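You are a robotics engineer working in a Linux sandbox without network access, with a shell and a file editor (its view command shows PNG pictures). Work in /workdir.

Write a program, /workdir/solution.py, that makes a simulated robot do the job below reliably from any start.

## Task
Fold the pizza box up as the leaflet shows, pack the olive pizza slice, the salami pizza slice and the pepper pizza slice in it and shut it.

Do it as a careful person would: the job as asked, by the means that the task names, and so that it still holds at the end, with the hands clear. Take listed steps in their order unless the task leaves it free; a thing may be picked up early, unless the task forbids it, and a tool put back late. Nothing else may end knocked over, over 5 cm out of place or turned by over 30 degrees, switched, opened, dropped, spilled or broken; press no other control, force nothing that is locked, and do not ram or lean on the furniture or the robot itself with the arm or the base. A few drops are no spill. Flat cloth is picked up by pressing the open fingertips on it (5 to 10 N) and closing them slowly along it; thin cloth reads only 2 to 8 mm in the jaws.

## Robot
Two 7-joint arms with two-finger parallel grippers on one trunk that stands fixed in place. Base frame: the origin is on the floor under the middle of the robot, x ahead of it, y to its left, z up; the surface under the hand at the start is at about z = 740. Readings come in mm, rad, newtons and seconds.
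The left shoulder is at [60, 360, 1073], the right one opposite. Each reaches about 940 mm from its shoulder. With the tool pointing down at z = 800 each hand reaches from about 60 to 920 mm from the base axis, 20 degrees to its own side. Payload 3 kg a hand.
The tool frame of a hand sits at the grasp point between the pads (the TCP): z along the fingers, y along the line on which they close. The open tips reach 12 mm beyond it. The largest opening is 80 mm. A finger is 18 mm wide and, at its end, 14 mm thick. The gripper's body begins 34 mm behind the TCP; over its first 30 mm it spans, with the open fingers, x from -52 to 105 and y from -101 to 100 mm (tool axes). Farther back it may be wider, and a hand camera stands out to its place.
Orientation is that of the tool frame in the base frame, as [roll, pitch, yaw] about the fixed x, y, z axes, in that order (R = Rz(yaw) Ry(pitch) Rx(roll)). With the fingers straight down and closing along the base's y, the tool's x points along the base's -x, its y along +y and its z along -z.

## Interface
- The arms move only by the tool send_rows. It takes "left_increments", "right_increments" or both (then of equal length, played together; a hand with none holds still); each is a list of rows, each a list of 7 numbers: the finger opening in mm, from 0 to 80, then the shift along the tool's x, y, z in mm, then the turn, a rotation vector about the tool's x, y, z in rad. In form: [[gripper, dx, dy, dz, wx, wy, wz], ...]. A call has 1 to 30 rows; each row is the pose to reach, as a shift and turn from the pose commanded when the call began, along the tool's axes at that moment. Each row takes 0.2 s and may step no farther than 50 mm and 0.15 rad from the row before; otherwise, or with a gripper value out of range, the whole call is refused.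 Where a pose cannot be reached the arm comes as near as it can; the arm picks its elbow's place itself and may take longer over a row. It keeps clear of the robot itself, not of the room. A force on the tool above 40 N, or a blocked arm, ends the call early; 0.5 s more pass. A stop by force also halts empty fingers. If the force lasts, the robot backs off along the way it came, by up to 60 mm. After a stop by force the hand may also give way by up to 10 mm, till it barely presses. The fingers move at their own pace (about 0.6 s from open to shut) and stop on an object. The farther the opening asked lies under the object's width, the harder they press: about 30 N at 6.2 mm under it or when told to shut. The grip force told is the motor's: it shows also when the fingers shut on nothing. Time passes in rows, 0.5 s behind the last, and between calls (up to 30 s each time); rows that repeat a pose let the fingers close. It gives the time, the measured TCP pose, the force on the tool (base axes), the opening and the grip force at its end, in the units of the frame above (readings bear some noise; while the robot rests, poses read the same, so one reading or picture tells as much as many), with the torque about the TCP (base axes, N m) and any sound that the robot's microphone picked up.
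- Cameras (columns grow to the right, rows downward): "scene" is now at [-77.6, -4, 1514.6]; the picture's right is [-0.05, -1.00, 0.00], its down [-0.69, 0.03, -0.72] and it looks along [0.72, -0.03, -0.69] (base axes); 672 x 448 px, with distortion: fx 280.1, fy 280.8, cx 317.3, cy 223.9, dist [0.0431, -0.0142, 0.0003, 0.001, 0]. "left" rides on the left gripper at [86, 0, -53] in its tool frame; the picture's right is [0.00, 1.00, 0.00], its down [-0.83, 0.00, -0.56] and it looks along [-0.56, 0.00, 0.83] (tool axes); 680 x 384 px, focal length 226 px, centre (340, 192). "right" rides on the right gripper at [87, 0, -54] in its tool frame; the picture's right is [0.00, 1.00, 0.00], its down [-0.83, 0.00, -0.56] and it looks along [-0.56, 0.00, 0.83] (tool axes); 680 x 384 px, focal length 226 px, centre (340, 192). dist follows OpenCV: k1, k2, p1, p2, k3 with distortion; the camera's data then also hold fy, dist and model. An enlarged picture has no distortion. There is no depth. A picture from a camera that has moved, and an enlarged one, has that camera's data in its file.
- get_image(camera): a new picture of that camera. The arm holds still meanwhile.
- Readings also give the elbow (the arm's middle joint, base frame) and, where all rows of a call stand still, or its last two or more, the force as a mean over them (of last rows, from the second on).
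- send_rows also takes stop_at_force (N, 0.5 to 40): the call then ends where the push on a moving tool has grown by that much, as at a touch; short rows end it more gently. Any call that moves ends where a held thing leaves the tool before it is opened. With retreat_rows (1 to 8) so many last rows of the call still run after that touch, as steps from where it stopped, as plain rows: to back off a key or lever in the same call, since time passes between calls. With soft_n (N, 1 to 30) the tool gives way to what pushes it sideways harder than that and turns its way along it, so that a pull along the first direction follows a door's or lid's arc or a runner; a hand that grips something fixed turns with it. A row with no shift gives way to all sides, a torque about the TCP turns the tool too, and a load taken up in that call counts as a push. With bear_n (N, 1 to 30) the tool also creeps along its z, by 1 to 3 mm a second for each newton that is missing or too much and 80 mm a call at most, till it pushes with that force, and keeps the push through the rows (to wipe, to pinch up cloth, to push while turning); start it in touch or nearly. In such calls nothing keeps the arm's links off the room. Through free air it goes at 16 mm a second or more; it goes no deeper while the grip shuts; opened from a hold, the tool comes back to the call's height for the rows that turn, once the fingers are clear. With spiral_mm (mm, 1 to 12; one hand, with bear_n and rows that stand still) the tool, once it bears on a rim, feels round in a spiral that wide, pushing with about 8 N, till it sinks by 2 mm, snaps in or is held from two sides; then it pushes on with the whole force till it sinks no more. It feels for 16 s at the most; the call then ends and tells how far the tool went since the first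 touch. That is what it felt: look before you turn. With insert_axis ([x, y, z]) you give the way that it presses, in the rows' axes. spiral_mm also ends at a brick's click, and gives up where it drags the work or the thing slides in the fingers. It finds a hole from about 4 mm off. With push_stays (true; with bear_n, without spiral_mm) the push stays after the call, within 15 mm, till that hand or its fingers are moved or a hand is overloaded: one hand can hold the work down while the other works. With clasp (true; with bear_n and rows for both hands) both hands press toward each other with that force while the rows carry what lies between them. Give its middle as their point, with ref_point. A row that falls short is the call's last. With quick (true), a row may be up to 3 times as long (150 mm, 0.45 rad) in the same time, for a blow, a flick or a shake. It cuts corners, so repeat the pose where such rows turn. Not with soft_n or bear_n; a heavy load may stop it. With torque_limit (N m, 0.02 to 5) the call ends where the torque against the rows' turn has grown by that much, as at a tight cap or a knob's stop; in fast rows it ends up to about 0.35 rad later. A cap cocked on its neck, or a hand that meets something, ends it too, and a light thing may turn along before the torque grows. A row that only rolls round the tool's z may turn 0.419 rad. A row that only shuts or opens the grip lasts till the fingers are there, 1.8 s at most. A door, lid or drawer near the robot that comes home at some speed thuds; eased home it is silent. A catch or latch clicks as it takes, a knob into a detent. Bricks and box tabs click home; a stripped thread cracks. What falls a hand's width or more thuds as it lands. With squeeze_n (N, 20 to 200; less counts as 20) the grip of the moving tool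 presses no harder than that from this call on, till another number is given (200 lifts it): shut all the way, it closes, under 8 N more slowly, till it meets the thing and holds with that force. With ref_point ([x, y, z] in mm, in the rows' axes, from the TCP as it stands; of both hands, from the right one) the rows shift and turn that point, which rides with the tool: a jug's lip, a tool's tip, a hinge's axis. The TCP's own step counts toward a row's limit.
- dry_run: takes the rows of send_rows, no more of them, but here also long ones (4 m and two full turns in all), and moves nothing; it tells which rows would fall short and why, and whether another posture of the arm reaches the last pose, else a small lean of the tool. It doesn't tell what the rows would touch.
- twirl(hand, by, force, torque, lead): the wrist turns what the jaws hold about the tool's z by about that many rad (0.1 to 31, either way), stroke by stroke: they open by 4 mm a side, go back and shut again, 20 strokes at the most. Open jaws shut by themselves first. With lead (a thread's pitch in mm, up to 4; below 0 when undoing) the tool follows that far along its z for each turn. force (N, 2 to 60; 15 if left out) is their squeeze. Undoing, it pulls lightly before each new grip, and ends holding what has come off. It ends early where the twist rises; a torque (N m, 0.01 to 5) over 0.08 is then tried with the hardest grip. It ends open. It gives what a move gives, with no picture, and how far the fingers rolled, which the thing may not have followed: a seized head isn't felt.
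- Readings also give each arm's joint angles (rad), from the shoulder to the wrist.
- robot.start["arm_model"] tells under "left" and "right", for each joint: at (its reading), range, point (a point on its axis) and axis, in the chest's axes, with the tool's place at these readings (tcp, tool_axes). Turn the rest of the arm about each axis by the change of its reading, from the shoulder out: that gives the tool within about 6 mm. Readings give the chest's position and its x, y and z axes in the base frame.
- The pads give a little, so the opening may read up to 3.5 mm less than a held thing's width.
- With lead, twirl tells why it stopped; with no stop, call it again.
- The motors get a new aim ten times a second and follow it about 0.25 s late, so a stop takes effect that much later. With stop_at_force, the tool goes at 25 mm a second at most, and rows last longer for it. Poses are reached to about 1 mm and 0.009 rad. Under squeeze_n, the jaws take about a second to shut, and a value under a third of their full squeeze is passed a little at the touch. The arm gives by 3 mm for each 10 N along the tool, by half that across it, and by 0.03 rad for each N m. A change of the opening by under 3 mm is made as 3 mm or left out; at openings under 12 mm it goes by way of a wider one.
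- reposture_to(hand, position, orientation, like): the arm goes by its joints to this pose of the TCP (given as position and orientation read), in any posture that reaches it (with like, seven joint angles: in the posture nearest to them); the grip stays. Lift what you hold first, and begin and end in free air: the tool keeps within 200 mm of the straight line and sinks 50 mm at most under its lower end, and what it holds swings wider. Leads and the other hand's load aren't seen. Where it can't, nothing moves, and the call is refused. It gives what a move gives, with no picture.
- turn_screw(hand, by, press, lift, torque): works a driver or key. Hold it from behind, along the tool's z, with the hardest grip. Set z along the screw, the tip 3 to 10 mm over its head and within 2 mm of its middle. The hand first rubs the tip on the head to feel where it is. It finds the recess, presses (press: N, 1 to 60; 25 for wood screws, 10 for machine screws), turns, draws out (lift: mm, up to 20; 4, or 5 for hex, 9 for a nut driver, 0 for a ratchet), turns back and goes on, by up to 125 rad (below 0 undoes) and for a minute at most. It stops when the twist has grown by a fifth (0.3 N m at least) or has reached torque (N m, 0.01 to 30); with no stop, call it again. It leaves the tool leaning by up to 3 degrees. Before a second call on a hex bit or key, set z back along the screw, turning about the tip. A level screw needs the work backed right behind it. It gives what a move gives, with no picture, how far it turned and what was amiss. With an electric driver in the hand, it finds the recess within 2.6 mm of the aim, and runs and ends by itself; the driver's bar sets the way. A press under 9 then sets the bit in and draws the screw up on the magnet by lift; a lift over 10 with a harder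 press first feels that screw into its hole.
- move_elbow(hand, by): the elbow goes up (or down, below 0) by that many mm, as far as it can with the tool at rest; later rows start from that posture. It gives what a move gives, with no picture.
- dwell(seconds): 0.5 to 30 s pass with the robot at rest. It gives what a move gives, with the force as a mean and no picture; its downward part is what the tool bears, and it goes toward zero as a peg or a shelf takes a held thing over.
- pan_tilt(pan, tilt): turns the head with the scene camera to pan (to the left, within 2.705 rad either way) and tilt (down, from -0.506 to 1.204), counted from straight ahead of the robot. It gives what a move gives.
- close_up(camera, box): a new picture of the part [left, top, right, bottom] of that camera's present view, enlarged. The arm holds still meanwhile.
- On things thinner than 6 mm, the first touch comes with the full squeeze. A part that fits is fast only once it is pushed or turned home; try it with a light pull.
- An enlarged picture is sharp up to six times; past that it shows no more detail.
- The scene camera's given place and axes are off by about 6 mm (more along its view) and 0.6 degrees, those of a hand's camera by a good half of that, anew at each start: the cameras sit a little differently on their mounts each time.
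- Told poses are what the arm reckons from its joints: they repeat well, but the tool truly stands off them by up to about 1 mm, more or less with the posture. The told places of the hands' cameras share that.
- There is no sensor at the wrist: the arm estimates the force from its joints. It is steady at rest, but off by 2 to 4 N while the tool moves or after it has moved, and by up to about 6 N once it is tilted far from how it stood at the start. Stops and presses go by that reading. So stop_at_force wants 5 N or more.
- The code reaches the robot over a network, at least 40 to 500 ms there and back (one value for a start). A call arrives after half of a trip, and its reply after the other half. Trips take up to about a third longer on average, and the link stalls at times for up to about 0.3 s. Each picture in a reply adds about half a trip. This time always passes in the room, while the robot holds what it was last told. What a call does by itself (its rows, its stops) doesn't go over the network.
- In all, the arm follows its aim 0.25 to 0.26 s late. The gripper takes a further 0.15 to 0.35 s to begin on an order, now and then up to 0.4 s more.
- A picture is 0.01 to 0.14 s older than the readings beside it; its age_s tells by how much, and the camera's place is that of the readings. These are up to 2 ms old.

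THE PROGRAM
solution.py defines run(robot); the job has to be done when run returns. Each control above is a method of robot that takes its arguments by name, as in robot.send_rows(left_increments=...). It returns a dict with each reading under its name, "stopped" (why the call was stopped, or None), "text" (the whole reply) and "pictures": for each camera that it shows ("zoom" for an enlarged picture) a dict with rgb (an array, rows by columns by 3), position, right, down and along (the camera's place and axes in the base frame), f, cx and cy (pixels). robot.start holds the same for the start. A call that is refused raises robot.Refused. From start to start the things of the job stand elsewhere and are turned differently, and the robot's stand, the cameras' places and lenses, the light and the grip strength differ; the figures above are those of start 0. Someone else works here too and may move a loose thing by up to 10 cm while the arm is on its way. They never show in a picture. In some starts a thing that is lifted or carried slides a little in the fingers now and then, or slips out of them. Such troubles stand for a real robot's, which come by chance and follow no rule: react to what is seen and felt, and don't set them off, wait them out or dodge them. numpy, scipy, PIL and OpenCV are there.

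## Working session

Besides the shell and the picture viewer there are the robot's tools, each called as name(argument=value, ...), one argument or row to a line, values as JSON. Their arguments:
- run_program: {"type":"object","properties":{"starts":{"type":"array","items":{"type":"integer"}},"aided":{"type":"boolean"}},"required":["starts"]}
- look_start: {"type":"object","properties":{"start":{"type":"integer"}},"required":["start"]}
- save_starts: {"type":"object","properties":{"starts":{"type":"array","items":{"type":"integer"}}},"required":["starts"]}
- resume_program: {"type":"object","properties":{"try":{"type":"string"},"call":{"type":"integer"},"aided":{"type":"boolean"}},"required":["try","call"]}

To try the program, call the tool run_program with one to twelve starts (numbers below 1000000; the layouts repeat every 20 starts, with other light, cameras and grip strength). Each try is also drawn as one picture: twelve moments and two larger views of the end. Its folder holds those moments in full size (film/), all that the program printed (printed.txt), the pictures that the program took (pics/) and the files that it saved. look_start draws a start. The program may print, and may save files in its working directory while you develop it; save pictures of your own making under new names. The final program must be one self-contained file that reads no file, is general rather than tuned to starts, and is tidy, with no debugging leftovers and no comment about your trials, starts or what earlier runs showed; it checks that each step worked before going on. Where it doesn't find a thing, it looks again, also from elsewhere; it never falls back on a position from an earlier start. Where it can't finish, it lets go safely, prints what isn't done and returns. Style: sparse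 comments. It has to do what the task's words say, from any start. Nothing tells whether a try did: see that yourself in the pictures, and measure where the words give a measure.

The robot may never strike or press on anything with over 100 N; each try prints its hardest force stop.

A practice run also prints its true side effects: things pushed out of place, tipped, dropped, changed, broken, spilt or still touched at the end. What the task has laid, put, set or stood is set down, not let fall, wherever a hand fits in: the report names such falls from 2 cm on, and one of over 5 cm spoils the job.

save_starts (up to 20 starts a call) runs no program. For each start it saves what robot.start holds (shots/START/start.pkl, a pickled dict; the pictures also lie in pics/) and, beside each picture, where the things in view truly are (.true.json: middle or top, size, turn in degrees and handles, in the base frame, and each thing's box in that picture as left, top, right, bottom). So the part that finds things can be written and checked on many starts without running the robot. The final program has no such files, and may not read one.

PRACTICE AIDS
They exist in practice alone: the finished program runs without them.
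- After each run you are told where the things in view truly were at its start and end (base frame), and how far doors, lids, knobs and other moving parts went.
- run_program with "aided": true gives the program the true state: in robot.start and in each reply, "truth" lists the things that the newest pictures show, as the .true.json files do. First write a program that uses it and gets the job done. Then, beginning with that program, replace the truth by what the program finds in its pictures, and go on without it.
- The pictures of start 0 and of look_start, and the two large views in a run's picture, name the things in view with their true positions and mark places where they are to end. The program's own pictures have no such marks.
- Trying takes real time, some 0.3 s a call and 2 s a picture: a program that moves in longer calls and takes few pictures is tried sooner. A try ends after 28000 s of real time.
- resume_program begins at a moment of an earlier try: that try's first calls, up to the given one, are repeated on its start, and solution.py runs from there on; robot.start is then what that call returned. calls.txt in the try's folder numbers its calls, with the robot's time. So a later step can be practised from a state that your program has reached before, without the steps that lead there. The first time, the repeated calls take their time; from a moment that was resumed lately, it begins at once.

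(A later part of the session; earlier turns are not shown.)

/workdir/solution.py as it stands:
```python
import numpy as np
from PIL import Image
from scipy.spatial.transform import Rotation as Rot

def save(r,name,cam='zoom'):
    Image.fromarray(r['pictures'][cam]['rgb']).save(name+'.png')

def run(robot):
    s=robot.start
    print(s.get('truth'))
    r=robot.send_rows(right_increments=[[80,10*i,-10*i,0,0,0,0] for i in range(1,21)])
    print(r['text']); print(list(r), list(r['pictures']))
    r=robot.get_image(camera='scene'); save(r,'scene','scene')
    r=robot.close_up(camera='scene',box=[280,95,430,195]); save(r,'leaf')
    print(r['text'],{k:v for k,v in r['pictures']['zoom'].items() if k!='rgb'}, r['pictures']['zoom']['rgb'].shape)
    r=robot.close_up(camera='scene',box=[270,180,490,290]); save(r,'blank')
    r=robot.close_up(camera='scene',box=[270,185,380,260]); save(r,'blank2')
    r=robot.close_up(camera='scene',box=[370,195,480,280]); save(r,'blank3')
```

run_program(
  starts=[9],
  aided=true,
)

```text
start 9: the program ran to its end; ended at 9 s after 6 calls; force stops 0; side effects: none; picture: runs/002_start9/film.png
truly, at the start (base frame, mm): pizza box middle [663.0, -140.0, 741.0], turned 162.0 degrees; olive pizza slice middle [806.0, 185.0, 753.0], turned 94.0 degrees; pizza box inside top [662.0, -142.0, 743.0], turned 162.0 degrees; salami pizza slice middle [723.0, 176.0, 753.0], turned 97.0 degrees; pepper pizza slice middle [639.0, 166.0, 753.0], turned 100.0 degrees; pizza box back wall middle [623.0, -266.0, 741.0], turned to -0.0 degrees (shut 90.0, open 0.0); pizza box lid middle [585.0, -388.0, 741.0], turned to 0.0 degrees (shut 90.0, open 0.0); pizza box right back ear middle [502.0, -228.0, 741.0], turned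 to 0.0 degrees (shut 90.0, open 0.0); pizza box left back ear middle [744.0, -304.0, 741.0], turned to 0.0 degrees (shut 90.0, open 0.0); pizza box right lid wing middle [472.0, -356.0, 741.0], turned to 0.0 degrees (shut 90.0, open 0.0); pizza box left lid wing middle [695.0, -426.0, 741.0], turned to 0.0 degrees (shut 90.0, open 0.0); pizza box right side middle [541.0, -102.0, 741.0], turned to 0.0 degrees (shut 90.0, open 0.0); pizza box left side middle [784.0, -179.0, 741.0], turned to 0.0 degrees (shut 90.0, open 0.0); pizza box lid flap middle [548.0, -504.0, 741.0], turned to 0.0 degrees (shut 90.0, open 0.0); pizza tray middle [723.0, 176.0, 745.0], turned 97.0 degrees; pizza box front wall middle [702.0, -14.0, 741.0], turned to -0.0 degrees (shut 90.0, open 0.0)
truly, at the end (base frame, mm): pizza box middle [663.0, -140.0, 741.0], turned 162.0 degrees; olive pizza slice middle [806.0, 185.0, 753.0], turned 94.0 degrees; pizza box inside top [662.0, -142.0, 743.0], turned 162.0 degrees; salami pizza slice middle [723.0, 176.0, 753.0], turned 97.0 degrees; pepper pizza slice middle [639.0, 166.0, 753.0], turned 100.0 degrees; pizza box lid flap middle [548.0, -504.0, 741.0], turned to 0.0 degrees (shut 90.0, open 0.0); pizza box right lid wing middle [472.0, -356.0, 741.0], turned to 0.0 degrees (shut 90.0, open 0.0); pizza box lid middle [585.0, -388.0, 741.0], turned to 0.0 degrees (shut 90.0, open 0.0); pizza tray middle [723.0, 176.0, 745.0], turned 97.0 degrees; pizza box right back ear middle [502.0, -228.0, 741.0], turned to 0.0 degrees (shut 90.0, open 0.0); pizza box right front ear middle [581.0, 24.0, 741.0], turned to -0.0 degrees (shut 90.0, open 0.0); pizza box left lid wing middle [695.0, -426.0, 741.0], turned to 0.0 degrees (shut 90.0,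 open 0.0); pizza box back wall middle [623.0, -266.0, 741.0], turned to -0.0 degrees (shut 90.0, open 0.0)
truly, parts that move: pizza box back wall turns from 90 (shut) to 0 (open) degrees: -0 at the start, -0 to -0 on the way, -0 at the end; pizza box lid turns from 90 (shut) to 0 (open) degrees: 0 at the start, 0 to 0 on the way, 0 at the end; pizza box right back ear turns from 90 (shut) to 0 (open) degrees: 0 at the start, 0 to 0 on the way, 0 at the end; pizza box left back ear turns from 90 (shut) to 0 (open) degrees: 0 at the start, 0 to 0 on the way, 0 at the end; pizza box right lid wing turns from 90 (shut) to 0 (open) degrees: 0 at the start, 0 to 0 on the way, 0 at the end; pizza box left lid wing turns from 90 (shut) to 0 (open) degrees: 0 at the start, 0 to 0 on the way, 0 at the end; pizza box right side turns from 90 (shut) to 0 (open) degrees: 0 at the start, 0 to 0 on the way, 0 at the end; pizza box left side turns from 90 (shut) to 0 (open) degrees: 0 at the start, 0 to 0 on the way, 0 at the end
, 0.0]}, {'name': 'pizza box right side', 'centre': [541.0, -102.0, 741.0], 'moves': 'turns', 'axis': [0.3, 0.95, 0.0], 'pivot': [566.0, -110.0, 741.0], 'now': 0.0, 'shut_open': [90.0, 0.0]}, {'name': 'pizza box left side', 'centre': [784.0, -179.0, 741.0], 'moves': 'turns', 'axis': [-0.3, -0.95, 0.0], 'pivot': [759.0, -171.0, 741.0], 'now': 0.0, 'shut_open': [90.0, 0.0]}, {'name': 'pizza box lid flap', 'centre': [548.0, -504.0, 741.0], 'handles': [[544.0, -518.0, 741.0]], 'moves': 'turns', 'axis': [-0.95, 0.3, 0.0], 'pivot': [554.0, -484.0, 741.0], 'now': 0.0, 'shut_open': [90.0, 0.0]}, {'name': 'pizza tray', 'centre': [723.0, 176.0, 745.0], 'size': [135.0, 280.0, 10.0], 'yaw': 97.0, 'tilt': 0, 'foot_top_z': [740.0, 750.0]}, {'name': 'pizza box front wall',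 'centre': [702.0, -14.0, 741.0], 'moves': 'turns', 'axis': [0.95, -0.3, 0.0], 'pivot': [695.0, -39.0, 741.0], 'now': -0.0, 'shut_open': [90.0, 0.0]}]
time_s: 4.7
left_position: [497.5, 285.4, 1048.9]
left_orientation: [-3.141, 0.0, 3.14]
left_ft_force: [0.1, -1.0, -0.6]
left_wrist_torque: [0.05, 0.06, 0.0]
left_finger_gap: 80.2
left_finger_force: 0.1
left_joint angles: [0.063, -0.286, 0.101, 2.442, 0.035, 0.984, 0.14]
left_elbow: [49.1, 352.0, 1399.0]
right_position: [402.4, -493.5, 1023.6]
right_orientation: [-3.142, 0.002, -3.142]
right_ft_force: [-0.5, 2.3, 1.1]
right_wrist_torque: [-0.14, -0.1, 0.13]
right_finger_gap: 80.2
right_finger_force: 0.0
right_joint angles: [-0.147, -0.515, -0.225, 2.702, -0.134, 0.948, -0.265]
right_elbow: [-26.8, -365.9, 1388.0]
right joints allow a turn about the tool's z of: [3.316, -4.189]
chest position: [0.2, 0.3, 1073.1]
chest axes: [[1.0, 0.0, -0.0001], [0.0, 1.0, 0.0], [0.0001, 0.0, 1.0]]
head pan, tilt: [-0.054, 0.78]
['stopped', 'text', 'time_s', 'left_position', 'left_orientation', 'left_ft_force', 'left_wrist_torque', 'left_finger_gap', 'left_finger_force', 'left_joint angles', 'left_elbow', 'right_position', 'right_orientation', 'right_ft_force', 'right_wrist_torque', 'right_finger_gap', 'right_finger_force', 'right_joint angles', 'right_elbow', "right joints allow a turn about the tool's z of", 'chest position', 'chest axes', 'head pan, tilt', 'truth', 'pictures'] []
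4.50 times; it has an f, cx and cy of its own {'position': array([ -78.4,   -4.5, 1513.3]), 'right': array([-0.0533, -0.9986,  0.    ]), 'down': array([-0.7028,  0.0375, -0.7104]), 'along': array([ 0.7094, -0.0378, -0.7038]), 'f': 1477.6, 'cx': 167.8, 'cy': 575.9, 'age_s': 0.051} (448, 672, 3)
```

```bash
cd /workdir; ls -R runs/002_start9; cat runs/002_start9/calls.txt
```

```text
runs/002_start9:
blank.png
blank2.png
blank3.png
calls.txt
film
film.png
leaf.png
pics
printed.txt
scene.png
solution.py

runs/002_start9/film:
00_0s.png
01_0s.png
02_0s.png
03_5s.png
04_5s.png
05_5s.png
06_5s.png
07_5s.png
08_5s.png
09_9s.png
10_9s.png
11_9s.png

runs/002_start9/pics:
000_left.json
000_left.png
000_right.json
000_right.png
000_scene.json
000_scene.png
002_scene.json
002_scene.png
003_zoom.json
003_zoom.png
004_zoom.json
004_zoom.png
005_zoom.json
005_zoom.png
006_zoom.json
006_zoom.png
1 4.7 s send_rows
2 5.2 s get_image
3 6.1 s close_up
4 6.9 s close_up
5 7.7 s close_up
6 8.6 s close_up
```

View /workdir/runs/002_start9/leaf.png

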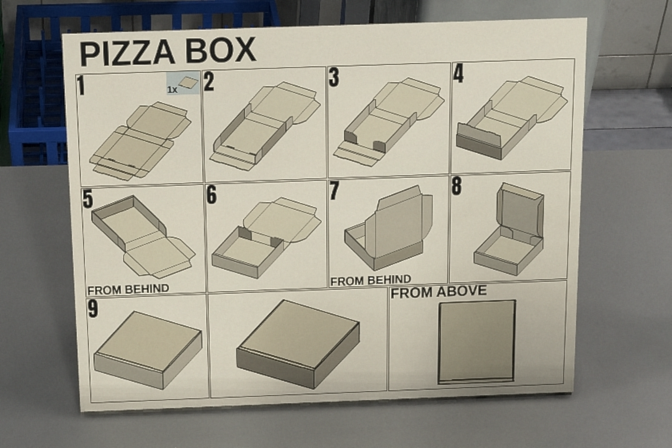

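View /workdir/runs/002_start9/film.png

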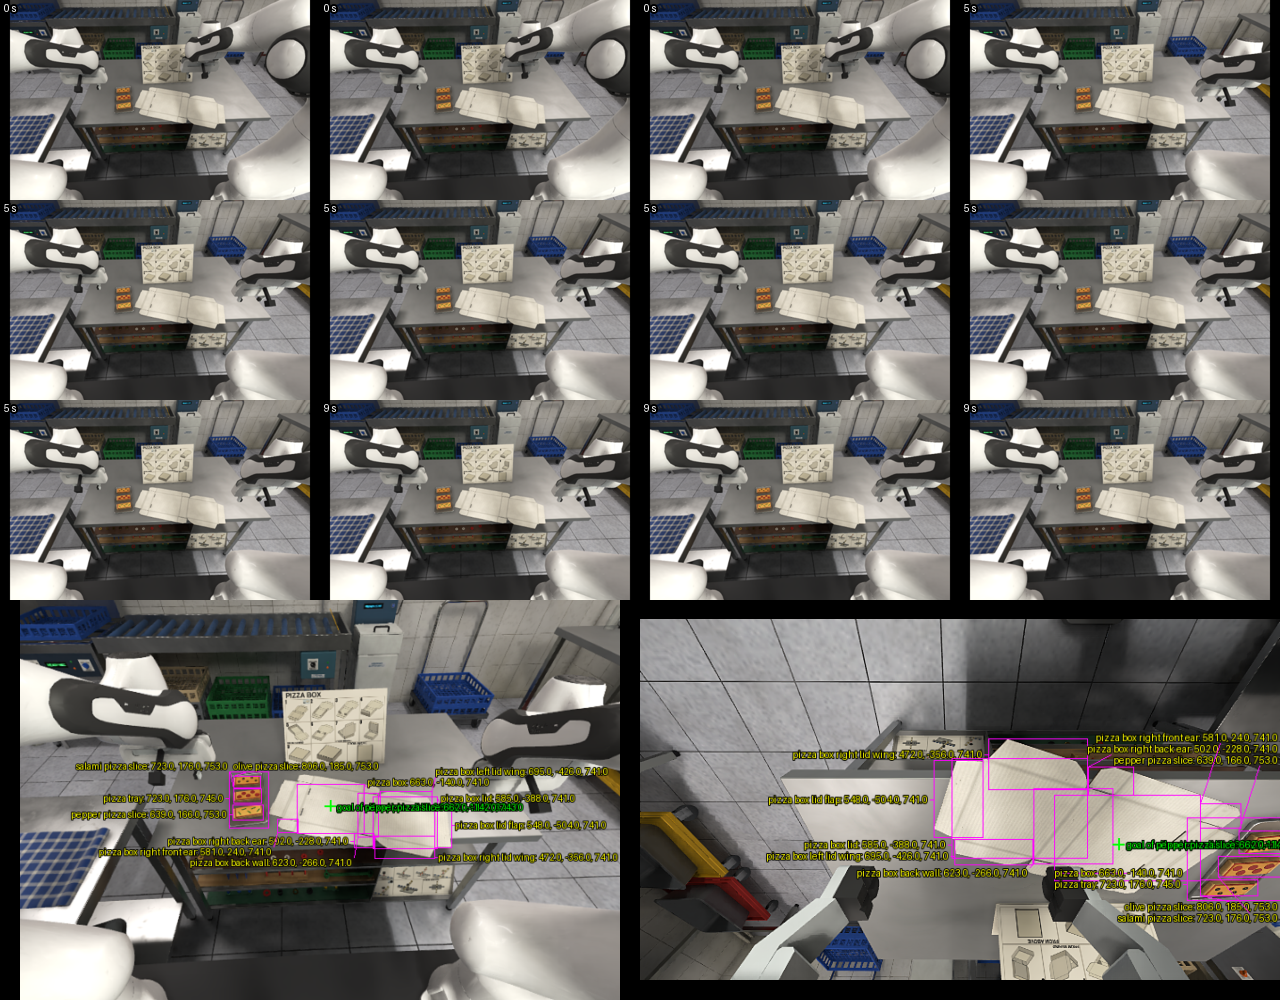

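View /workdir/runs/002_start9/blank2.png

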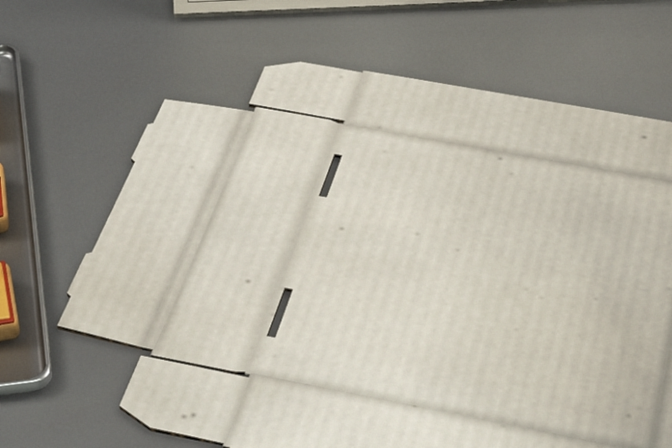

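View /workdir/runs/002_start9/blank3.png

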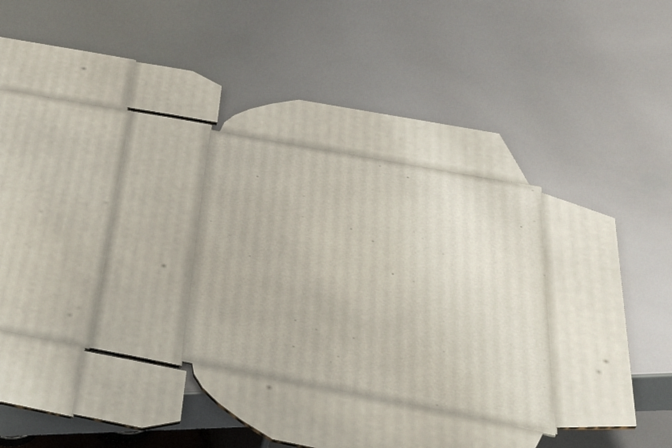

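```bash
cd /workdir; python3 -c "
from PIL import Image
im=Image.open('runs/002_start9/leaf.png').crop((70,60,590,300)); im.resize((1820,840),Image.LANCZOS).save('m.png')"
```

```text
(no output)
```

View /workdir/m.png

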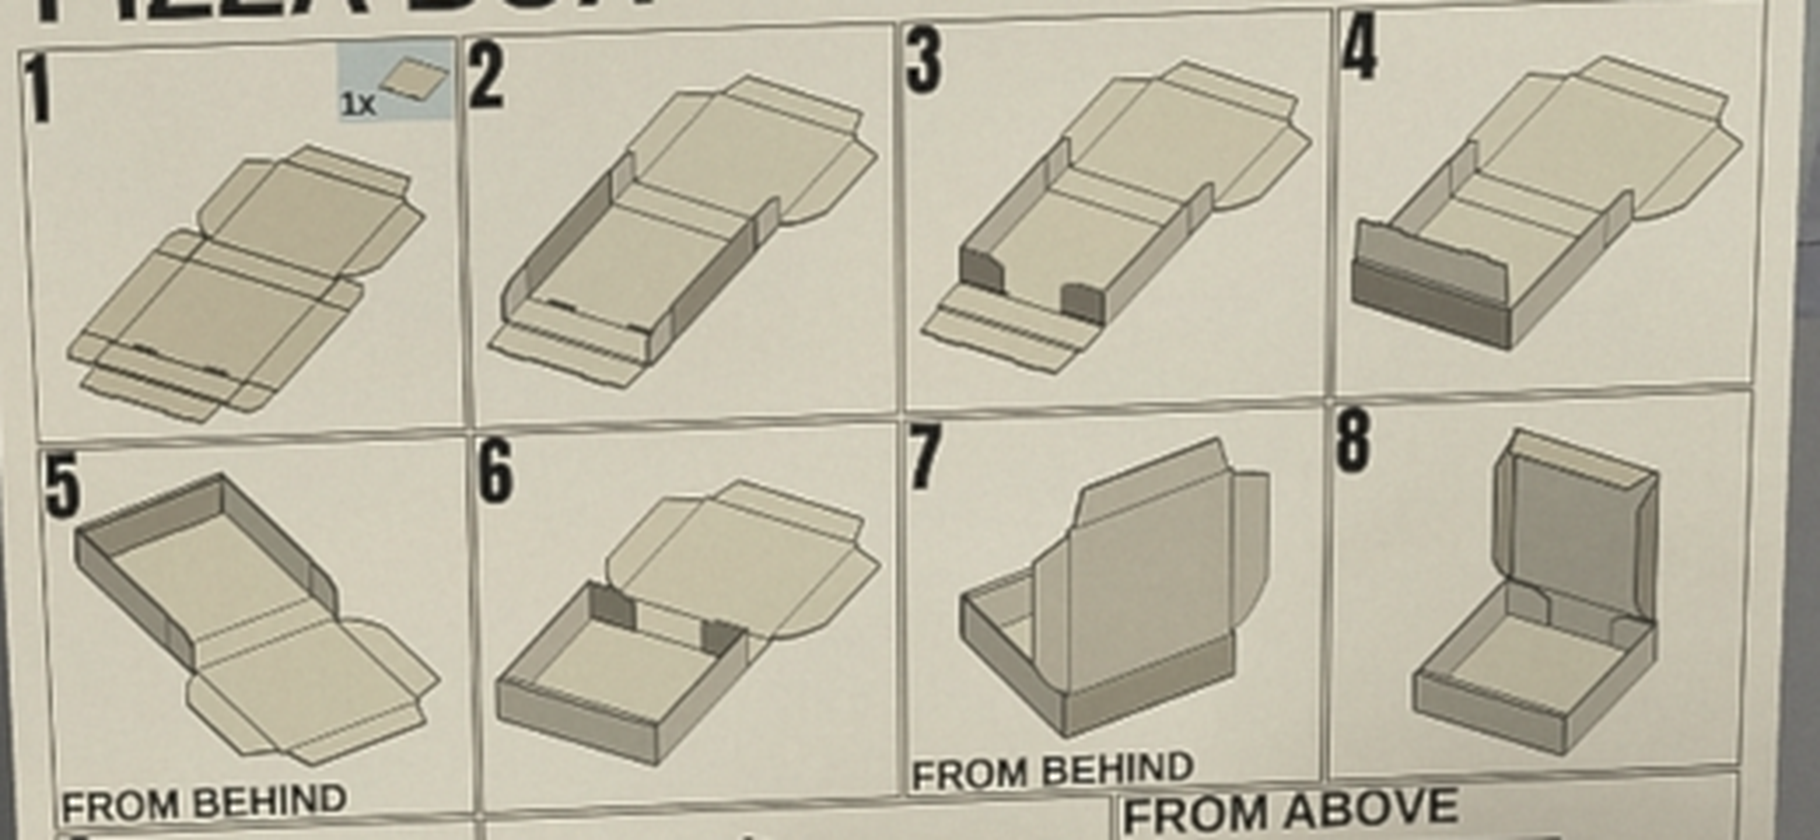

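```bash
mkdir -p /workdir/dev; cd /workdir; cat > dev/lib.py <<'E'
import json
import numpy as np
import cv2
from PIL import Image
from scipy.spatial.transform import Rotation as Rot

HANDS = ('left', 'right')
A = lambda *v: np.array(v, float)
def unit(v): v = np.asarray(v, float); return v / np.linalg.norm(v)
def rot(axis, deg): return Rot.from_rotvec(unit(axis) * np.radians(deg)).as_matrix()
def frame(z, x):
    z = unit(z); x = np.asarray(x, float); x = unit(x - z * (x @ z))
    return np.column_stack([x, np.cross(z, x), z])
DOWN = frame([0, 0, -1], [-1, 0, 0])
np.set_printoptions(precision=1, suppress=True, linewidth=200)

class Bot:
    def __init__(s, robot):
        s.r = robot; s.last = robot.start; s.cmd = {}; s.grip = {}; s.T = {}; s.n = 0
        s.note(robot.start)
        for h in HANDS:
            s.cmd[h] = s.meas(h); s.grip[h] = float(np.clip(s.last[h + '_finger_gap'], 0, 80))
            if s.grip[h] < 1.5: s.grip[h] = 0
    def note(s, r):
        if 'left_position' in r: s.last = r
        tr = r.get('truth') or []
        for t in tr: s.T[t['name'].replace('pizza box ', '')] = t
        s.seen = [t['name'].replace('pizza box ', '') for t in tr]
        for line in r.get('text', '').split('\n'):
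            if any(w in line.lower() for w in ('sound', 'click', 'thud', 'hear', 'short', 'crack')): print('   !', line[:200])
        return r
    def meas(s, h):
        return np.array(s.last[h + '_position'], float), Rot.from_euler('xyz', s.last[h + '_orientation']).as_matrix()
    def force(s, h): return np.array(s.last[h + '_ft_force'])
    def dense(s, paths, step, turn):
        n = max(len(p) for p in paths.values())
        cur = {h: (*s.cmd[h], s.grip[h]) for h in paths}; out = {h: [] for h in paths}
        for i in range(n):
            nxt = {}
            for h, p in paths.items():
                w = p[i] if i < len(p) and p[i] is not None else cur[h]
                nxt[h] = (cur[h][0] if w[0] is None else np.asarray(w[0], float), cur[h][1] if len(w) < 2 or w[1] is None else w[1], cur[h][2] if len(w) < 3 or w[2] is None else w[2])
            rv = {h: Rot.from_matrix(cur[h][1].T @ nxt[h][1]).as_rotvec() for h in paths}
            k = max(1, *[int(np.ceil(max(np.linalg.norm(nxt[h][0] - cur[h][0]) / step, np.linalg.norm(rv[h]) / turn) - 1e-6)) for h in paths])
            for j in range(1, k + 1):
                for h in paths:
                    out[h].append((cur[h][0] + (nxt[h][0] - cur[h][0]) * j / k, cur[h][1] @ Rot.from_rotvec(rv[h] * j / k).as_matrix(), nxt[h][2]))
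            cur = nxt
        return out
    def rows(s, h, poses):
        p0, R0 = s.cmd[h]
        return [[float(g), *map(float, R0.T @ (p - p0)), *map(float, Rot.from_matrix(R0.T @ R).as_rotvec())] for p, R, g in poses]
    def go(s, left=None, right=None, step=40, turn=0.14, **kw):
        paths = {h: p for h, p in (('left', left), ('right', right)) if p}
        d = s.dense(paths, step, turn); n = len(next(iter(d.values())))
        for i in range(0, n, 30):
            r = s.note(s.r.send_rows(**{h + '_increments': s.rows(h, d[h][i:i + 30]) for h in d}, **kw)); s.n += 1
            for h in d:
                w = d[h][min(i + 29, n - 1)]; s.cmd[h] = w[:2]; s.grip[h] = w[2]
            if r['stopped']:
                print('   stopped:', r['stopped'])
                for h in d: s.cmd[h] = s.meas(h)
                return r
        return r
    def one(s, h, path, **kw): return s.go(**{h: path}, **kw)
    def pic(s, cam, name=None, box=None):
        r = s.note(s.r.close_up(camera=cam, box=[int(b) for b in box]) if box is not None else s.r.get_image(camera=cam)); s.n += 1
        p = r['pictures']['zoom' if box is not None else cam]
        if name:
            Image.fromarray(p['rgb']).save(name + '.png')
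            json.dump({k: (v.tolist() if hasattr(v, 'tolist') else v) for k, v in p.items() if k != 'rgb'}, open(name + '.json', 'w'))
        return p
    def box(s):
        t = s.T['pizza box']; s.B = rot([0, 0, 1], t['yaw'] - 180); s.c = A(*t['centre'][:2], 740)
    def P(s, x, y, z): return s.c + s.B @ A(x, y, z)
    def D(s, x, y, z): return s.B @ A(x, y, z)
    def loc(s, p): return s.B.T @ (np.asarray(p) - s.c)
    def show(s, tag=''):
        ab = lambda n: ''.join(w[0] for w in n.split()).upper() if n != 'lid' else 'lid'
        t = s.T['pizza box']
        print(f'[{s.n}] {tag}', 'box', t['centre'], t['yaw'], t.get('tilt'), ' '.join(f"{ab(n)}={s.T[n]['now']:.0f}" for n in sorted(s.seen) if 'now' in s.T[n]),
              *[f"| {h[0]} {s.loc(s.meas(h)[0])} F{s.B.T @ s.force(h)} g{s.last[h + '_finger_gap']}" for h in HANDS])

def project(p, P):
    d = np.atleast_2d(P) - p['position']
    x, y, z = d @ p['right'], d @ p['down'], d @ p['along']
    x, y = x / z, y / z
    if 'dist' in p:
        k1, k2, p1, p2, k3 = p['dist']; r2 = x * x + y * y; k = 1 + k1 * r2 + k2 * r2 ** 2 + k3 * r2 ** 3
        x, y = x * k + 2 * p1 * x * y + p2 * (r2 + 2 * x * x), y * k + p1 * (r2 + 2 * y * y) + 2 * p2 * x * y
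    return np.column_stack([p['cx'] + p['f'] * x, p['cy'] + p.get('fy', p['f']) * y])
E
cat > dev/mk.sh <<'E'
#!/bin/bash
cat /workdir/dev/lib.py "$@" > /workdir/solution.py; python3 -m py_compile /workdir/solution.py
E
chmod +x dev/mk.sh
cat > dev/e1.py <<'E'

def run(robot):
    b = Bot(robot); b.box()
    R = b.B @ frame([-0.56, 0, -0.83], [-1, 0, 0])
    cam = R @ A(87, 0, -54)
    b.go(right=[(b.P(0, -200, 300) - cam, R, 80)])
    b.show()
    p = b.pic('right', 'top')
    for i, (x, y) in enumerate([(-75, -320), (75, -320), (-75, -130), (75, -130)]):
        u, v = project(p, b.P(x, y, 3))[0]
        b.pic('right', f'z{i}', [u - 120, v - 68, u + 120, v + 68]); b.show()
    b.go(right=[(b.P(0, 90, 300) - cam, R, 80)], left=[(A(500, 550, 1050), DOWN, 80)])
    p = b.pic('right', 'top2')
    for i, (x, y) in enumerate([(-75, 100), (75, 100)]):
        u, v = project(p, b.P(x, y, 3))[0]
        b.pic('right', f'z{i+4}', [u - 120, v - 68, u + 120, v + 68]); b.show()
    # look at the left hand's fingers with the right camera
    Rr = frame([0.3, 0.95, -0.1], [0, 0, 1])
    Rr = frame([0, 0.83, 0.56], [0, 0, 1]) if 0 else frame([0, 1, 0], [0, 0, 1])
    b.go(right=[(A(560, -200, 1000), DOWN, 80)])
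    b.go(right=[(A(560, -150, 1000), rot([0, 0, 1], 90) @ DOWN, 80)])
    b.go(right=[(A(560, -150, 1000), Rr, 80)], left=[(A(560, 150, 950), DOWN, 30)])
    b.show()
    p = b.pic('right', 'h0')
    u, v = project(p, A(560, 150, 990))[0]; b.pic('right', 'h1', [u - 120, v - 68, u + 120, v + 68])
    u, v = project(p, A(560, 150, 955))[0]; b.pic('right', 'h2', [u - 56, v - 32, u + 56, v + 32])
    b.go(left=[(None, rot([0, 0, 1], -90) @ DOWN, 30)])
    u, v = project(p, A(560, 150, 990))[0]; b.pic('right', 'h3', [u - 120, v - 68, u + 120, v + 68])
    u, v = project(p, A(560, 150, 955))[0]; b.pic('right', 'h4', [u - 56, v - 32, u + 56, v + 32])
    b.go(left=[(None, None, 0)] * 4)
    b.pic('right', 'h5', [u - 56, v - 32, u + 56, v + 32])
    b.pic('left', 'h6')
    print(b.last['text'])
E
dev/mk.sh dev/e1.py
```

```text
(no output)
```

run_program(
  starts=[15],
  aided=true,
)

```text
start 15: the program ran to its end; ended at 28 s after 22 calls; force stops 0; side effects: none; picture: runs/003_start15/film.png
truly, at the start (base frame, mm): pizza box middle [637.0, -25.0, 741.0], turned 180.0 degrees; olive pizza slice middle [870.0, 259.0, 753.0], turned 64.0 degrees; pizza box inside top [637.0, -26.0, 743.0], turned 180.0 degrees; salami pizza slice middle [792.0, 292.0, 753.0], turned 67.0 degrees; pepper pizza slice middle [715.0, 324.0, 753.0], turned 70.0 degrees; pizza box right back ear middle [509.0, -156.0, 741.0], turned to 0.0 degrees (shut 90.0, open 0.0); pizza box back wall middle [636.0, -157.0, 741.0], turned to -0.0 degrees (shut 90.0, open 0.0); pizza box right lid wing middle [519.0, -287.0, 741.0], turned to 0.0 degrees (shut 90.0, open 0.0); pizza box right side middle [509.0, -24.0, 741.0], turned to -0.0 degrees (shut 90.0,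 open 0.0); pizza box lid middle [636.0, -284.0, 741.0], turned to 0.0 degrees (shut 90.0, open 0.0); pizza box left back ear middle [763.0, -157.0, 741.0], turned to 0.0 degrees (shut 90.0, open 0.0); pizza box left lid wing middle [753.0, -288.0, 741.0], turned to 0.0 degrees (shut 90.0, open 0.0); pizza box inner wall middle [637.0, 165.0, 741.0], turned to 0.0 degrees (shut 90.0, open 0.0); pizza box lid flap middle [636.0, -406.0, 741.0], turned to 0.0 degrees (shut 90.0, open 0.0); pizza box left side middle [764.0, -25.0, 741.0], turned to 0.0 degrees (shut 90.0, open 0.0); pizza box right front ear middle [510.0, 108.0, 741.0], turned to -0.0 degrees (shut 90.0, open 0.0)
truly, at the end (base frame, mm): pizza box middle [637.0, -25.0, 741.0], turned 180.0 degrees; olive pizza slice middle [870.0, 259.0, 753.0], turned 64.0 degrees; pizza box inside top [637.0, -26.0, 743.0], turned 180.0 degrees; salami pizza slice middle [792.0, 292.0, 753.0], turned 67.0 degrees; pepper pizza slice middle [715.0, 324.0, 753.0], turned 70.0 degrees; pizza box front wall middle [637.0, 108.0, 741.0], turned to -0.0 degrees (shut 90.0, open 0.0); pizza box right front ear middle [510.0, 108.0, 741.0], turned to -0.0 degrees (shut 90.0, open 0.0); pizza box wall top middle [637.0, 137.0, 741.0], turned to -0.0 degrees (shut 90.0, open 0.0); pizza box inner wall middle [637.0, 165.0, 741.0], turned to 0.0 degrees (shut 90.0, open 0.0); pizza box right side middle [509.0, -24.0, 741.0], turned to -0.0 degrees (shut 90.0, open 0.0); pizza box right lid wing middle [519.0, -287.0, 741.0], turned to 0.0 degrees (shut 90.0, open 0.0); pizza box lid middle [636.0, -284.0, 741.0], turned to 0.0 degrees (shut 90.0, open 0.0); pizza box left front ear middle [764.0, 108.0, 741.0], turned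 to -0.0 degrees (shut 90.0, open 0.0); pizza box left side middle [764.0, -25.0, 741.0], turned to 0.0 degrees (shut 90.0, open 0.0); pizza box right back ear middle [509.0, -156.0, 741.0], turned to 0.0 degrees (shut 90.0, open 0.0); pizza box lid flap middle [636.0, -406.0, 741.0], turned to 0.0 degrees (shut 90.0, open 0.0)
truly, parts that move: pizza box right back ear turns from 90 (shut) to 0 (open) degrees: 0 at the start, 0 to 0 on the way, 0 at the end; pizza box back wall turns from 90 (shut) to 0 (open) degrees: -0 at the start, -0 to -0 on the way, -0 at the end; pizza box right lid wing turns from 90 (shut) to 0 (open) degrees: 0 at the start, 0 to 0 on the way, 0 at the end; pizza box right side turns from 90 (shut) to 0 (open) degrees: -0 at the start, -0 to -0 on the way, -0 at the end; pizza box lid turns from 90 (shut) to 0 (open) degrees: 0 at the start, 0 to 0 on the way, 0 at the end; pizza box left back ear turns from 90 (shut) to 0 (open) degrees: 0 at the start, 0 to 0 on the way, 0 at the end; pizza box left lid wing turns from 90 (shut) to 0 (open) degrees: 0 at the start, 0 to 0 on the way, 0 at the end; pizza box inner wall turns from 90 (shut) to 0 (open) degrees: 0 at the start, 0 to 0 on the way, 0 at the end
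] g80.0 | r [  42.1 -199.3  206.8] F[ 0.5 -0.1 -1.4] g80.0
[3]  box [637.0, -25.0, 741.0] 180.0 0 BW=-0 IW=0 LBE=0 LLW=0 LS=0 lid=0 LF=0 RBE=0 RLW=0 RS=-0 WT=-0 | l [-92.2 399.2 270.4] F[-1.3 -0.9  0.5] g80.0 | r [  42.1 -199.3  206.8] F[ 0.5 -0.1 -1.4] g80.0
[4]  box [637.0, -25.0, 741.0] 180.0 0 BW=-0 IW=0 LBE=0 LLW=0 LS=0 lid=0 LF=0 RBE=0 RLW=0 RS=-0 WT=-0 | l [-92.2 399.2 270.4] F[-1.3 -0.9  0.5] g80.0 | r [  42.1 -199.3  206.8] F[ 0.5 -0.1 -1.4] g80.0
[5]  box [637.0, -25.0, 741.0] 180.0 0 BW=-0 IW=0 LBE=0 LLW=0 LS=0 lid=0 LF=0 RBE=0 RLW=0 RS=-0 WT=-0 | l [-92.2 399.2 270.4] F[-1.3 -0.9  0.5] g80.0 | r [  42.1 -199.3  206.8] F[ 0.5 -0.1 -1.4] g80.0
[6]  box [637.0, -25.0, 741.0] 180.0 0 BW=-0 IW=0 LBE=0 LLW=0 LS=0 lid=0 LF=0 RBE=0 RLW=0 RS=-0 WT=-0 | l [-92.2 399.2 270.4] F[-1.3 -0.9  0.5] g80.0 | r [  42.1 -199.3  206.8] F[ 0.5 -0.1 -1.4] g80.0
   ! right hand out of reach, approached as far as the arm can: row 5 (row 5: the arm is stretched; short by 26.0 mm and 0.0 rad)
[9]  box [637.0, -25.0, 741.0] 180.0 0 BW=-0 FW=-0 IW=0 LBE=0 LFE=-0 LLW=0 LS=0 lid=0 RBE=0 RS=-0 WT=-0 | l [-120.6  508.8  294.4] F[-1.8 -0.5 -0.8] g80.0 | r [ 40.6 -44.5 206.1] F[-0.6 -0.3 -1.4] g80.0
[10]  box [637.0, -25.0, 741.0] 180.0 0 BW=-0 FW=-0 IW=0 LBE=0 LFE=-0 LLW=0 LS=0 lid=0 RBE=0 RS=-0 WT=-0 | l [-120.6  508.8  294.4] F[-1.8 -0.5 -0.8] g80.0 | r [ 40.6 -44.5 206.1] F[-0.6 -0.3 -1.4] g80.0
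[13]  box [637.0, -25.0, 741.0] 180.0 0 FW=-0 IW=0 LFE=-0 LS=0 lid=0 LF=0 RBE=0 RFE=-0 RLW=0 RS=-0 WT=-0 | l [-60.5 108.9 194.5] F[-4.   1.   2.1] g29.6 | r [ -78.5 -259.8  259.8] F[-0.2 -0.8  3.6] g80.0
time_s: 27.1
left_position: [576.4, 84.2, 935.2]
left_orientation: [-3.14, -0.004, 1.571]
left_ft_force: [-1.3, 0.1, 1.6]
left_mean force: [-1.27, -0.05, 1.54]
left_wrist_torque: [-0.04, -0.08, 0.0]
left_finger_gap: 0.0
left_finger_force: 33.9
left_joint angles: [0.065, 0.311, 0.442, 2.065, -0.185, 0.806, -0.955]
left_elbow: [225.1, 314.1, 1351.1]
right_position: [558.4, -284.9, 1000.0]
right_orientation: [1.825, -1.571, 2.89]
right_ft_force: [0.0, -0.9, 3.2]
right_mean force: [-0.03, -0.87, 3.19]
right_wrist_torque: [-0.27, 0.15, -0.07]
right_finger_gap: 80.0
right_finger_force: 0.0
right_joint angles: [-0.058, 0.353, -0.243, 2.192, 1.375, 1.801, 0.574]
right_elbow: [243.1, -390.1, 1342.0]
left joints allow a turn about the tool's z of: [3.142, -3.142]
chest position: [-0.1, -0.0, 1073.0]
chest axes: [[1.0, 0.0, 0.0], [0.0, 1.0, 0.0], [0.0, 0.0, 1.0]]
head pan, tilt: [0.119, 0.757]
```

```bash
cd /workdir; ls runs runs/003_start15; head -c 1500 runs/003_start15/printed.txt; python3 -c "
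from PIL import Image
W=Image.new('RGB',(680*3,384*2))
for i in range(6):
    W.paste(Image.open(f'runs/003_start15/h{i+1}.png'),((i%3)*680,(i//3)*384))
W.save('m.png')"
```

```text
runs:
002_start9
003_start15

runs/003_start15:
calls.txt
film
film.png
h0.json
h0.png
h1.json
h1.png
h2.json
h2.png
h3.json
h3.png
h4.json
h4.png
h5.json
h5.png
h6.json
h6.png
pics
printed.txt
solution.py
top.json
top.png
top2.json
top2.png
z0.json
z0.png
z1.json
z1.png
z2.json
z2.png
z3.json
z3.png
z4.json
z4.png
z5.json
z5.png
[1]  box [637.0, -25.0, 741.0] 180.0 0 BW=-0 IW=0 LBE=0 LLW=0 LS=0 lid=0 LF=0 RBE=0 RLW=0 RS=-0 WT=-0 | l [-92.2 399.2 270.4] F[-1.3 -0.9  0.5] g80.0 | r [  42.1 -199.3  206.8] F[ 0.5 -0.1 -1.4] g80.0
[3]  box [637.0, -25.0, 741.0] 180.0 0 BW=-0 IW=0 LBE=0 LLW=0 LS=0 lid=0 LF=0 RBE=0 RLW=0 RS=-0 WT=-0 | l [-92.2 399.2 270.4] F[-1.3 -0.9  0.5] g80.0 | r [  42.1 -199.3  206.8] F[ 0.5 -0.1 -1.4] g80.0
[4]  box [637.0, -25.0, 741.0] 180.0 0 BW=-0 IW=0 LBE=0 LLW=0 LS=0 lid=0 LF=0 RBE=0 RLW=0 RS=-0 WT=-0 | l [-92.2 399.2 270.4] F[-1.3 -0.9  0.5] g80.0 | r [  42.1 -199.3  206.8] F[ 0.5 -0.1 -1.4] g80.0
[5]  box [637.0, -25.0, 741.0] 180.0 0 BW=-0 IW=0 LBE=0 LLW=0 LS=0 lid=0 LF=0 RBE=0 RLW=0 RS=-0 WT=-0 | l [-92.2 399.2 270.4] F[-1.3 -0.9  0.5] g80.0 | r [  42.1 -199.3  206.8] F[ 0.5 -0.1 -1.4] g80.0
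[6]  box [637.0, -25.0, 741.0] 180.0 0 BW=-0 IW=0 LBE=0 LLW=0 LS=0 lid=0 LF=0 RBE=0 RLW=0 RS=-0 WT=-0 | l [-92.2 399.2 270.4] F[-1.3 -0.9  0.5] g80.0 | r [  42.1 -199.3  206.8] F[ 0.5 -0.1 -1.4] g80.0
   ! right hand out of reach, approached as far as the arm can: row 5 (row 5: the arm is stretched; short by 26.0 mm and 0.0 rad)
[9]  box [637.0, -25.0, 741.0] 180.0 0 BW=-0 FW=-0 IW=0 LBE=0 LFE=-0 LLW=0 LS=0 lid=0 RBE=0 RS=-0 WT=-0 | l [-120.6  508.8  294.4] F[-1.8 -0.5 -0.8] g80.0 | r [ 40.6 -44.5 206.1] F[-0.6 -0.3 -1.4] g80.0
[10]  box [637.0, -25.0, 741.0] 180.0 0 BW=-0 FW=-0 IW=0 LBE=0 LFE=-0 LLW=0 LS=0 lid=0 RBE=0 RS=-0 WT=-0 | l [-120.6  508.8  294.4] F[-1.8 -0.5 -0.8] g80.0 | r [ 
```

View /workdir/m.png

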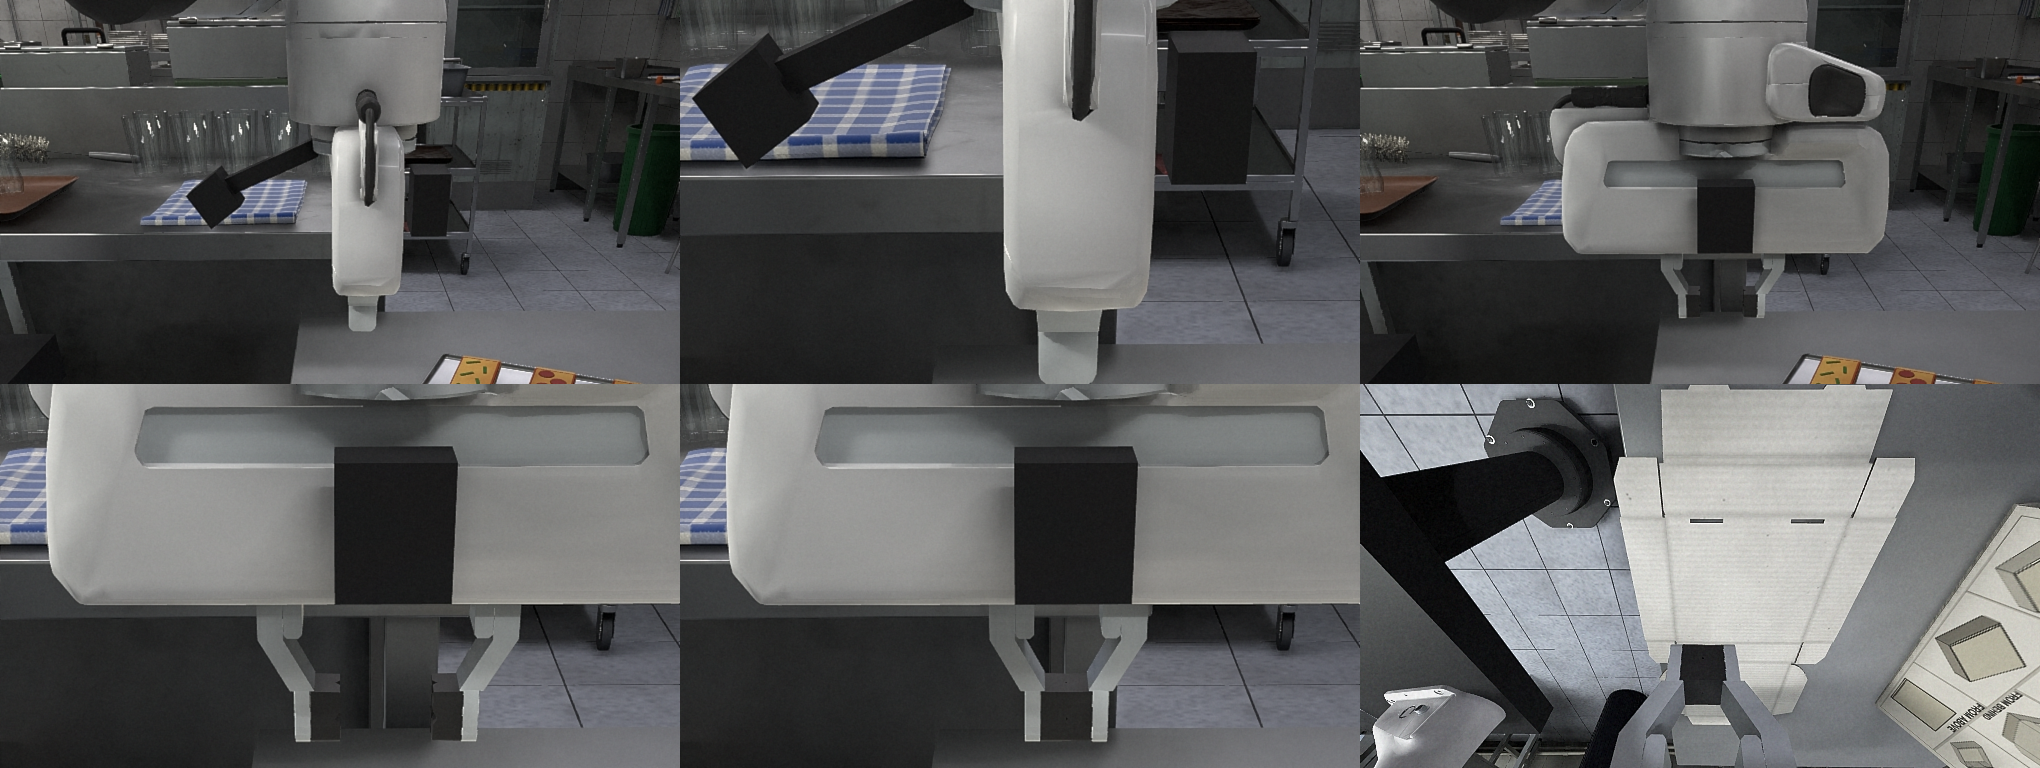

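```bash
cd /workdir; cat > dev/util.py <<'E'
import sys, json, numpy as np, cv2
from PIL import Image
exec(open('/workdir/dev/lib.py').read())
def load(name):
    p = {k: (np.array(v) if isinstance(v, list) else v) for k, v in json.load(open(name + '.json')).items()}
    p['rgb'] = np.array(Image.open(name + '.png').convert('RGB')); return p
def ortho(p, o, ex, ey, xr, yr, res):
    xs = np.arange(xr[0], xr[1], res); ys = np.arange(yr[0], yr[1], res)
    X, Y = np.meshgrid(xs, ys)
    P = np.asarray(o) + X.reshape(-1, 1) * np.asarray(ex) + Y.reshape(-1, 1) * np.asarray(ey)
    uv = project(p, P).astype(np.float32) - 0.5
    return cv2.remap(p['rgb'], uv[:, 0].reshape(X.shape), uv[:, 1].reshape(X.shape), cv2.INTER_CUBIC)
def grid(im, xr, yr, res, d=20):
    im = im.copy()
    for x in range(int(np.ceil(xr[0] / d)) * d, int(xr[1]), d):
        u = int(round((x - xr[0]) / res)); ov = im.copy(); cv2.line(ov, (u, 0), (u, im.shape[0]), (255, 0, 0), 1); im = cv2.addWeighted(ov, .3, im, .7, 0); cv2.putText(im, str(x), (u + 2, 12), 0, .4, (255, 255, 0))
    for y in range(int(np.ceil(yr[0] / d)) * d, int(yr[1]), d):
        v = int(round((y - yr[0]) / res)); ov = im.copy(); cv2.line(ov, (0, v), (im.shape[1], v), (255, 0, 0), 1); im = cv2.addWeighted(ov, .3, im, .7, 0); cv2.putText(im, str(y), (2, v - 2), 0, .4, (255, 255, 0))
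    return im
E
python3 - <<'E'
exec(open('/workdir/dev/util.py').read())
d='/workdir/runs/003_start15/'
o=A(576.4,84.2,935.2)
a=grid(ortho(load(d+'h1'),o,[-1,0,0],[0,0,-1],(-80,130),(-200,30),.35),(-80,130),(-200,30),.35)
b=grid(ortho(load(d+'h3'),o,[-1,0,0],[0,0,-1],(-130,130),(-200,30),.35),(-130,130),(-200,30),.35)
c=grid(ortho(load(d+'h5'),o,[-1,0,0],[0,0,-1],(-40,40),(-60,20),.35*80/230),(-40,40),(-60,20),.35*80/230,10)
h=min(a.shape[0],c.shape[0])
Image.fromarray(np.hstack([a[:h],b[:h],c[:h]])).save('/workdir/m.png')
xr=(-420,230);yr=(-170,170)
im=ortho(load(d+'top'),A(636.5,-25,743),[0,1,0],[1,0,0],xr,yr,.35)
for i in [0,1,2,3,4,5]:
    z=ortho(load(d+f'z{i}'),A(636.5,-25,743),[0,1,0],[1,0,0],xr,yr,.35)
    m=cv2.erode((z.sum(2)>0).astype(np.uint8),np.ones((9,9)))>0
    im[m]=z[m]
Image.fromarray(grid(im,xr,yr,.35)).save('/workdir/m2.png')
E
```

```text
(no output)
```

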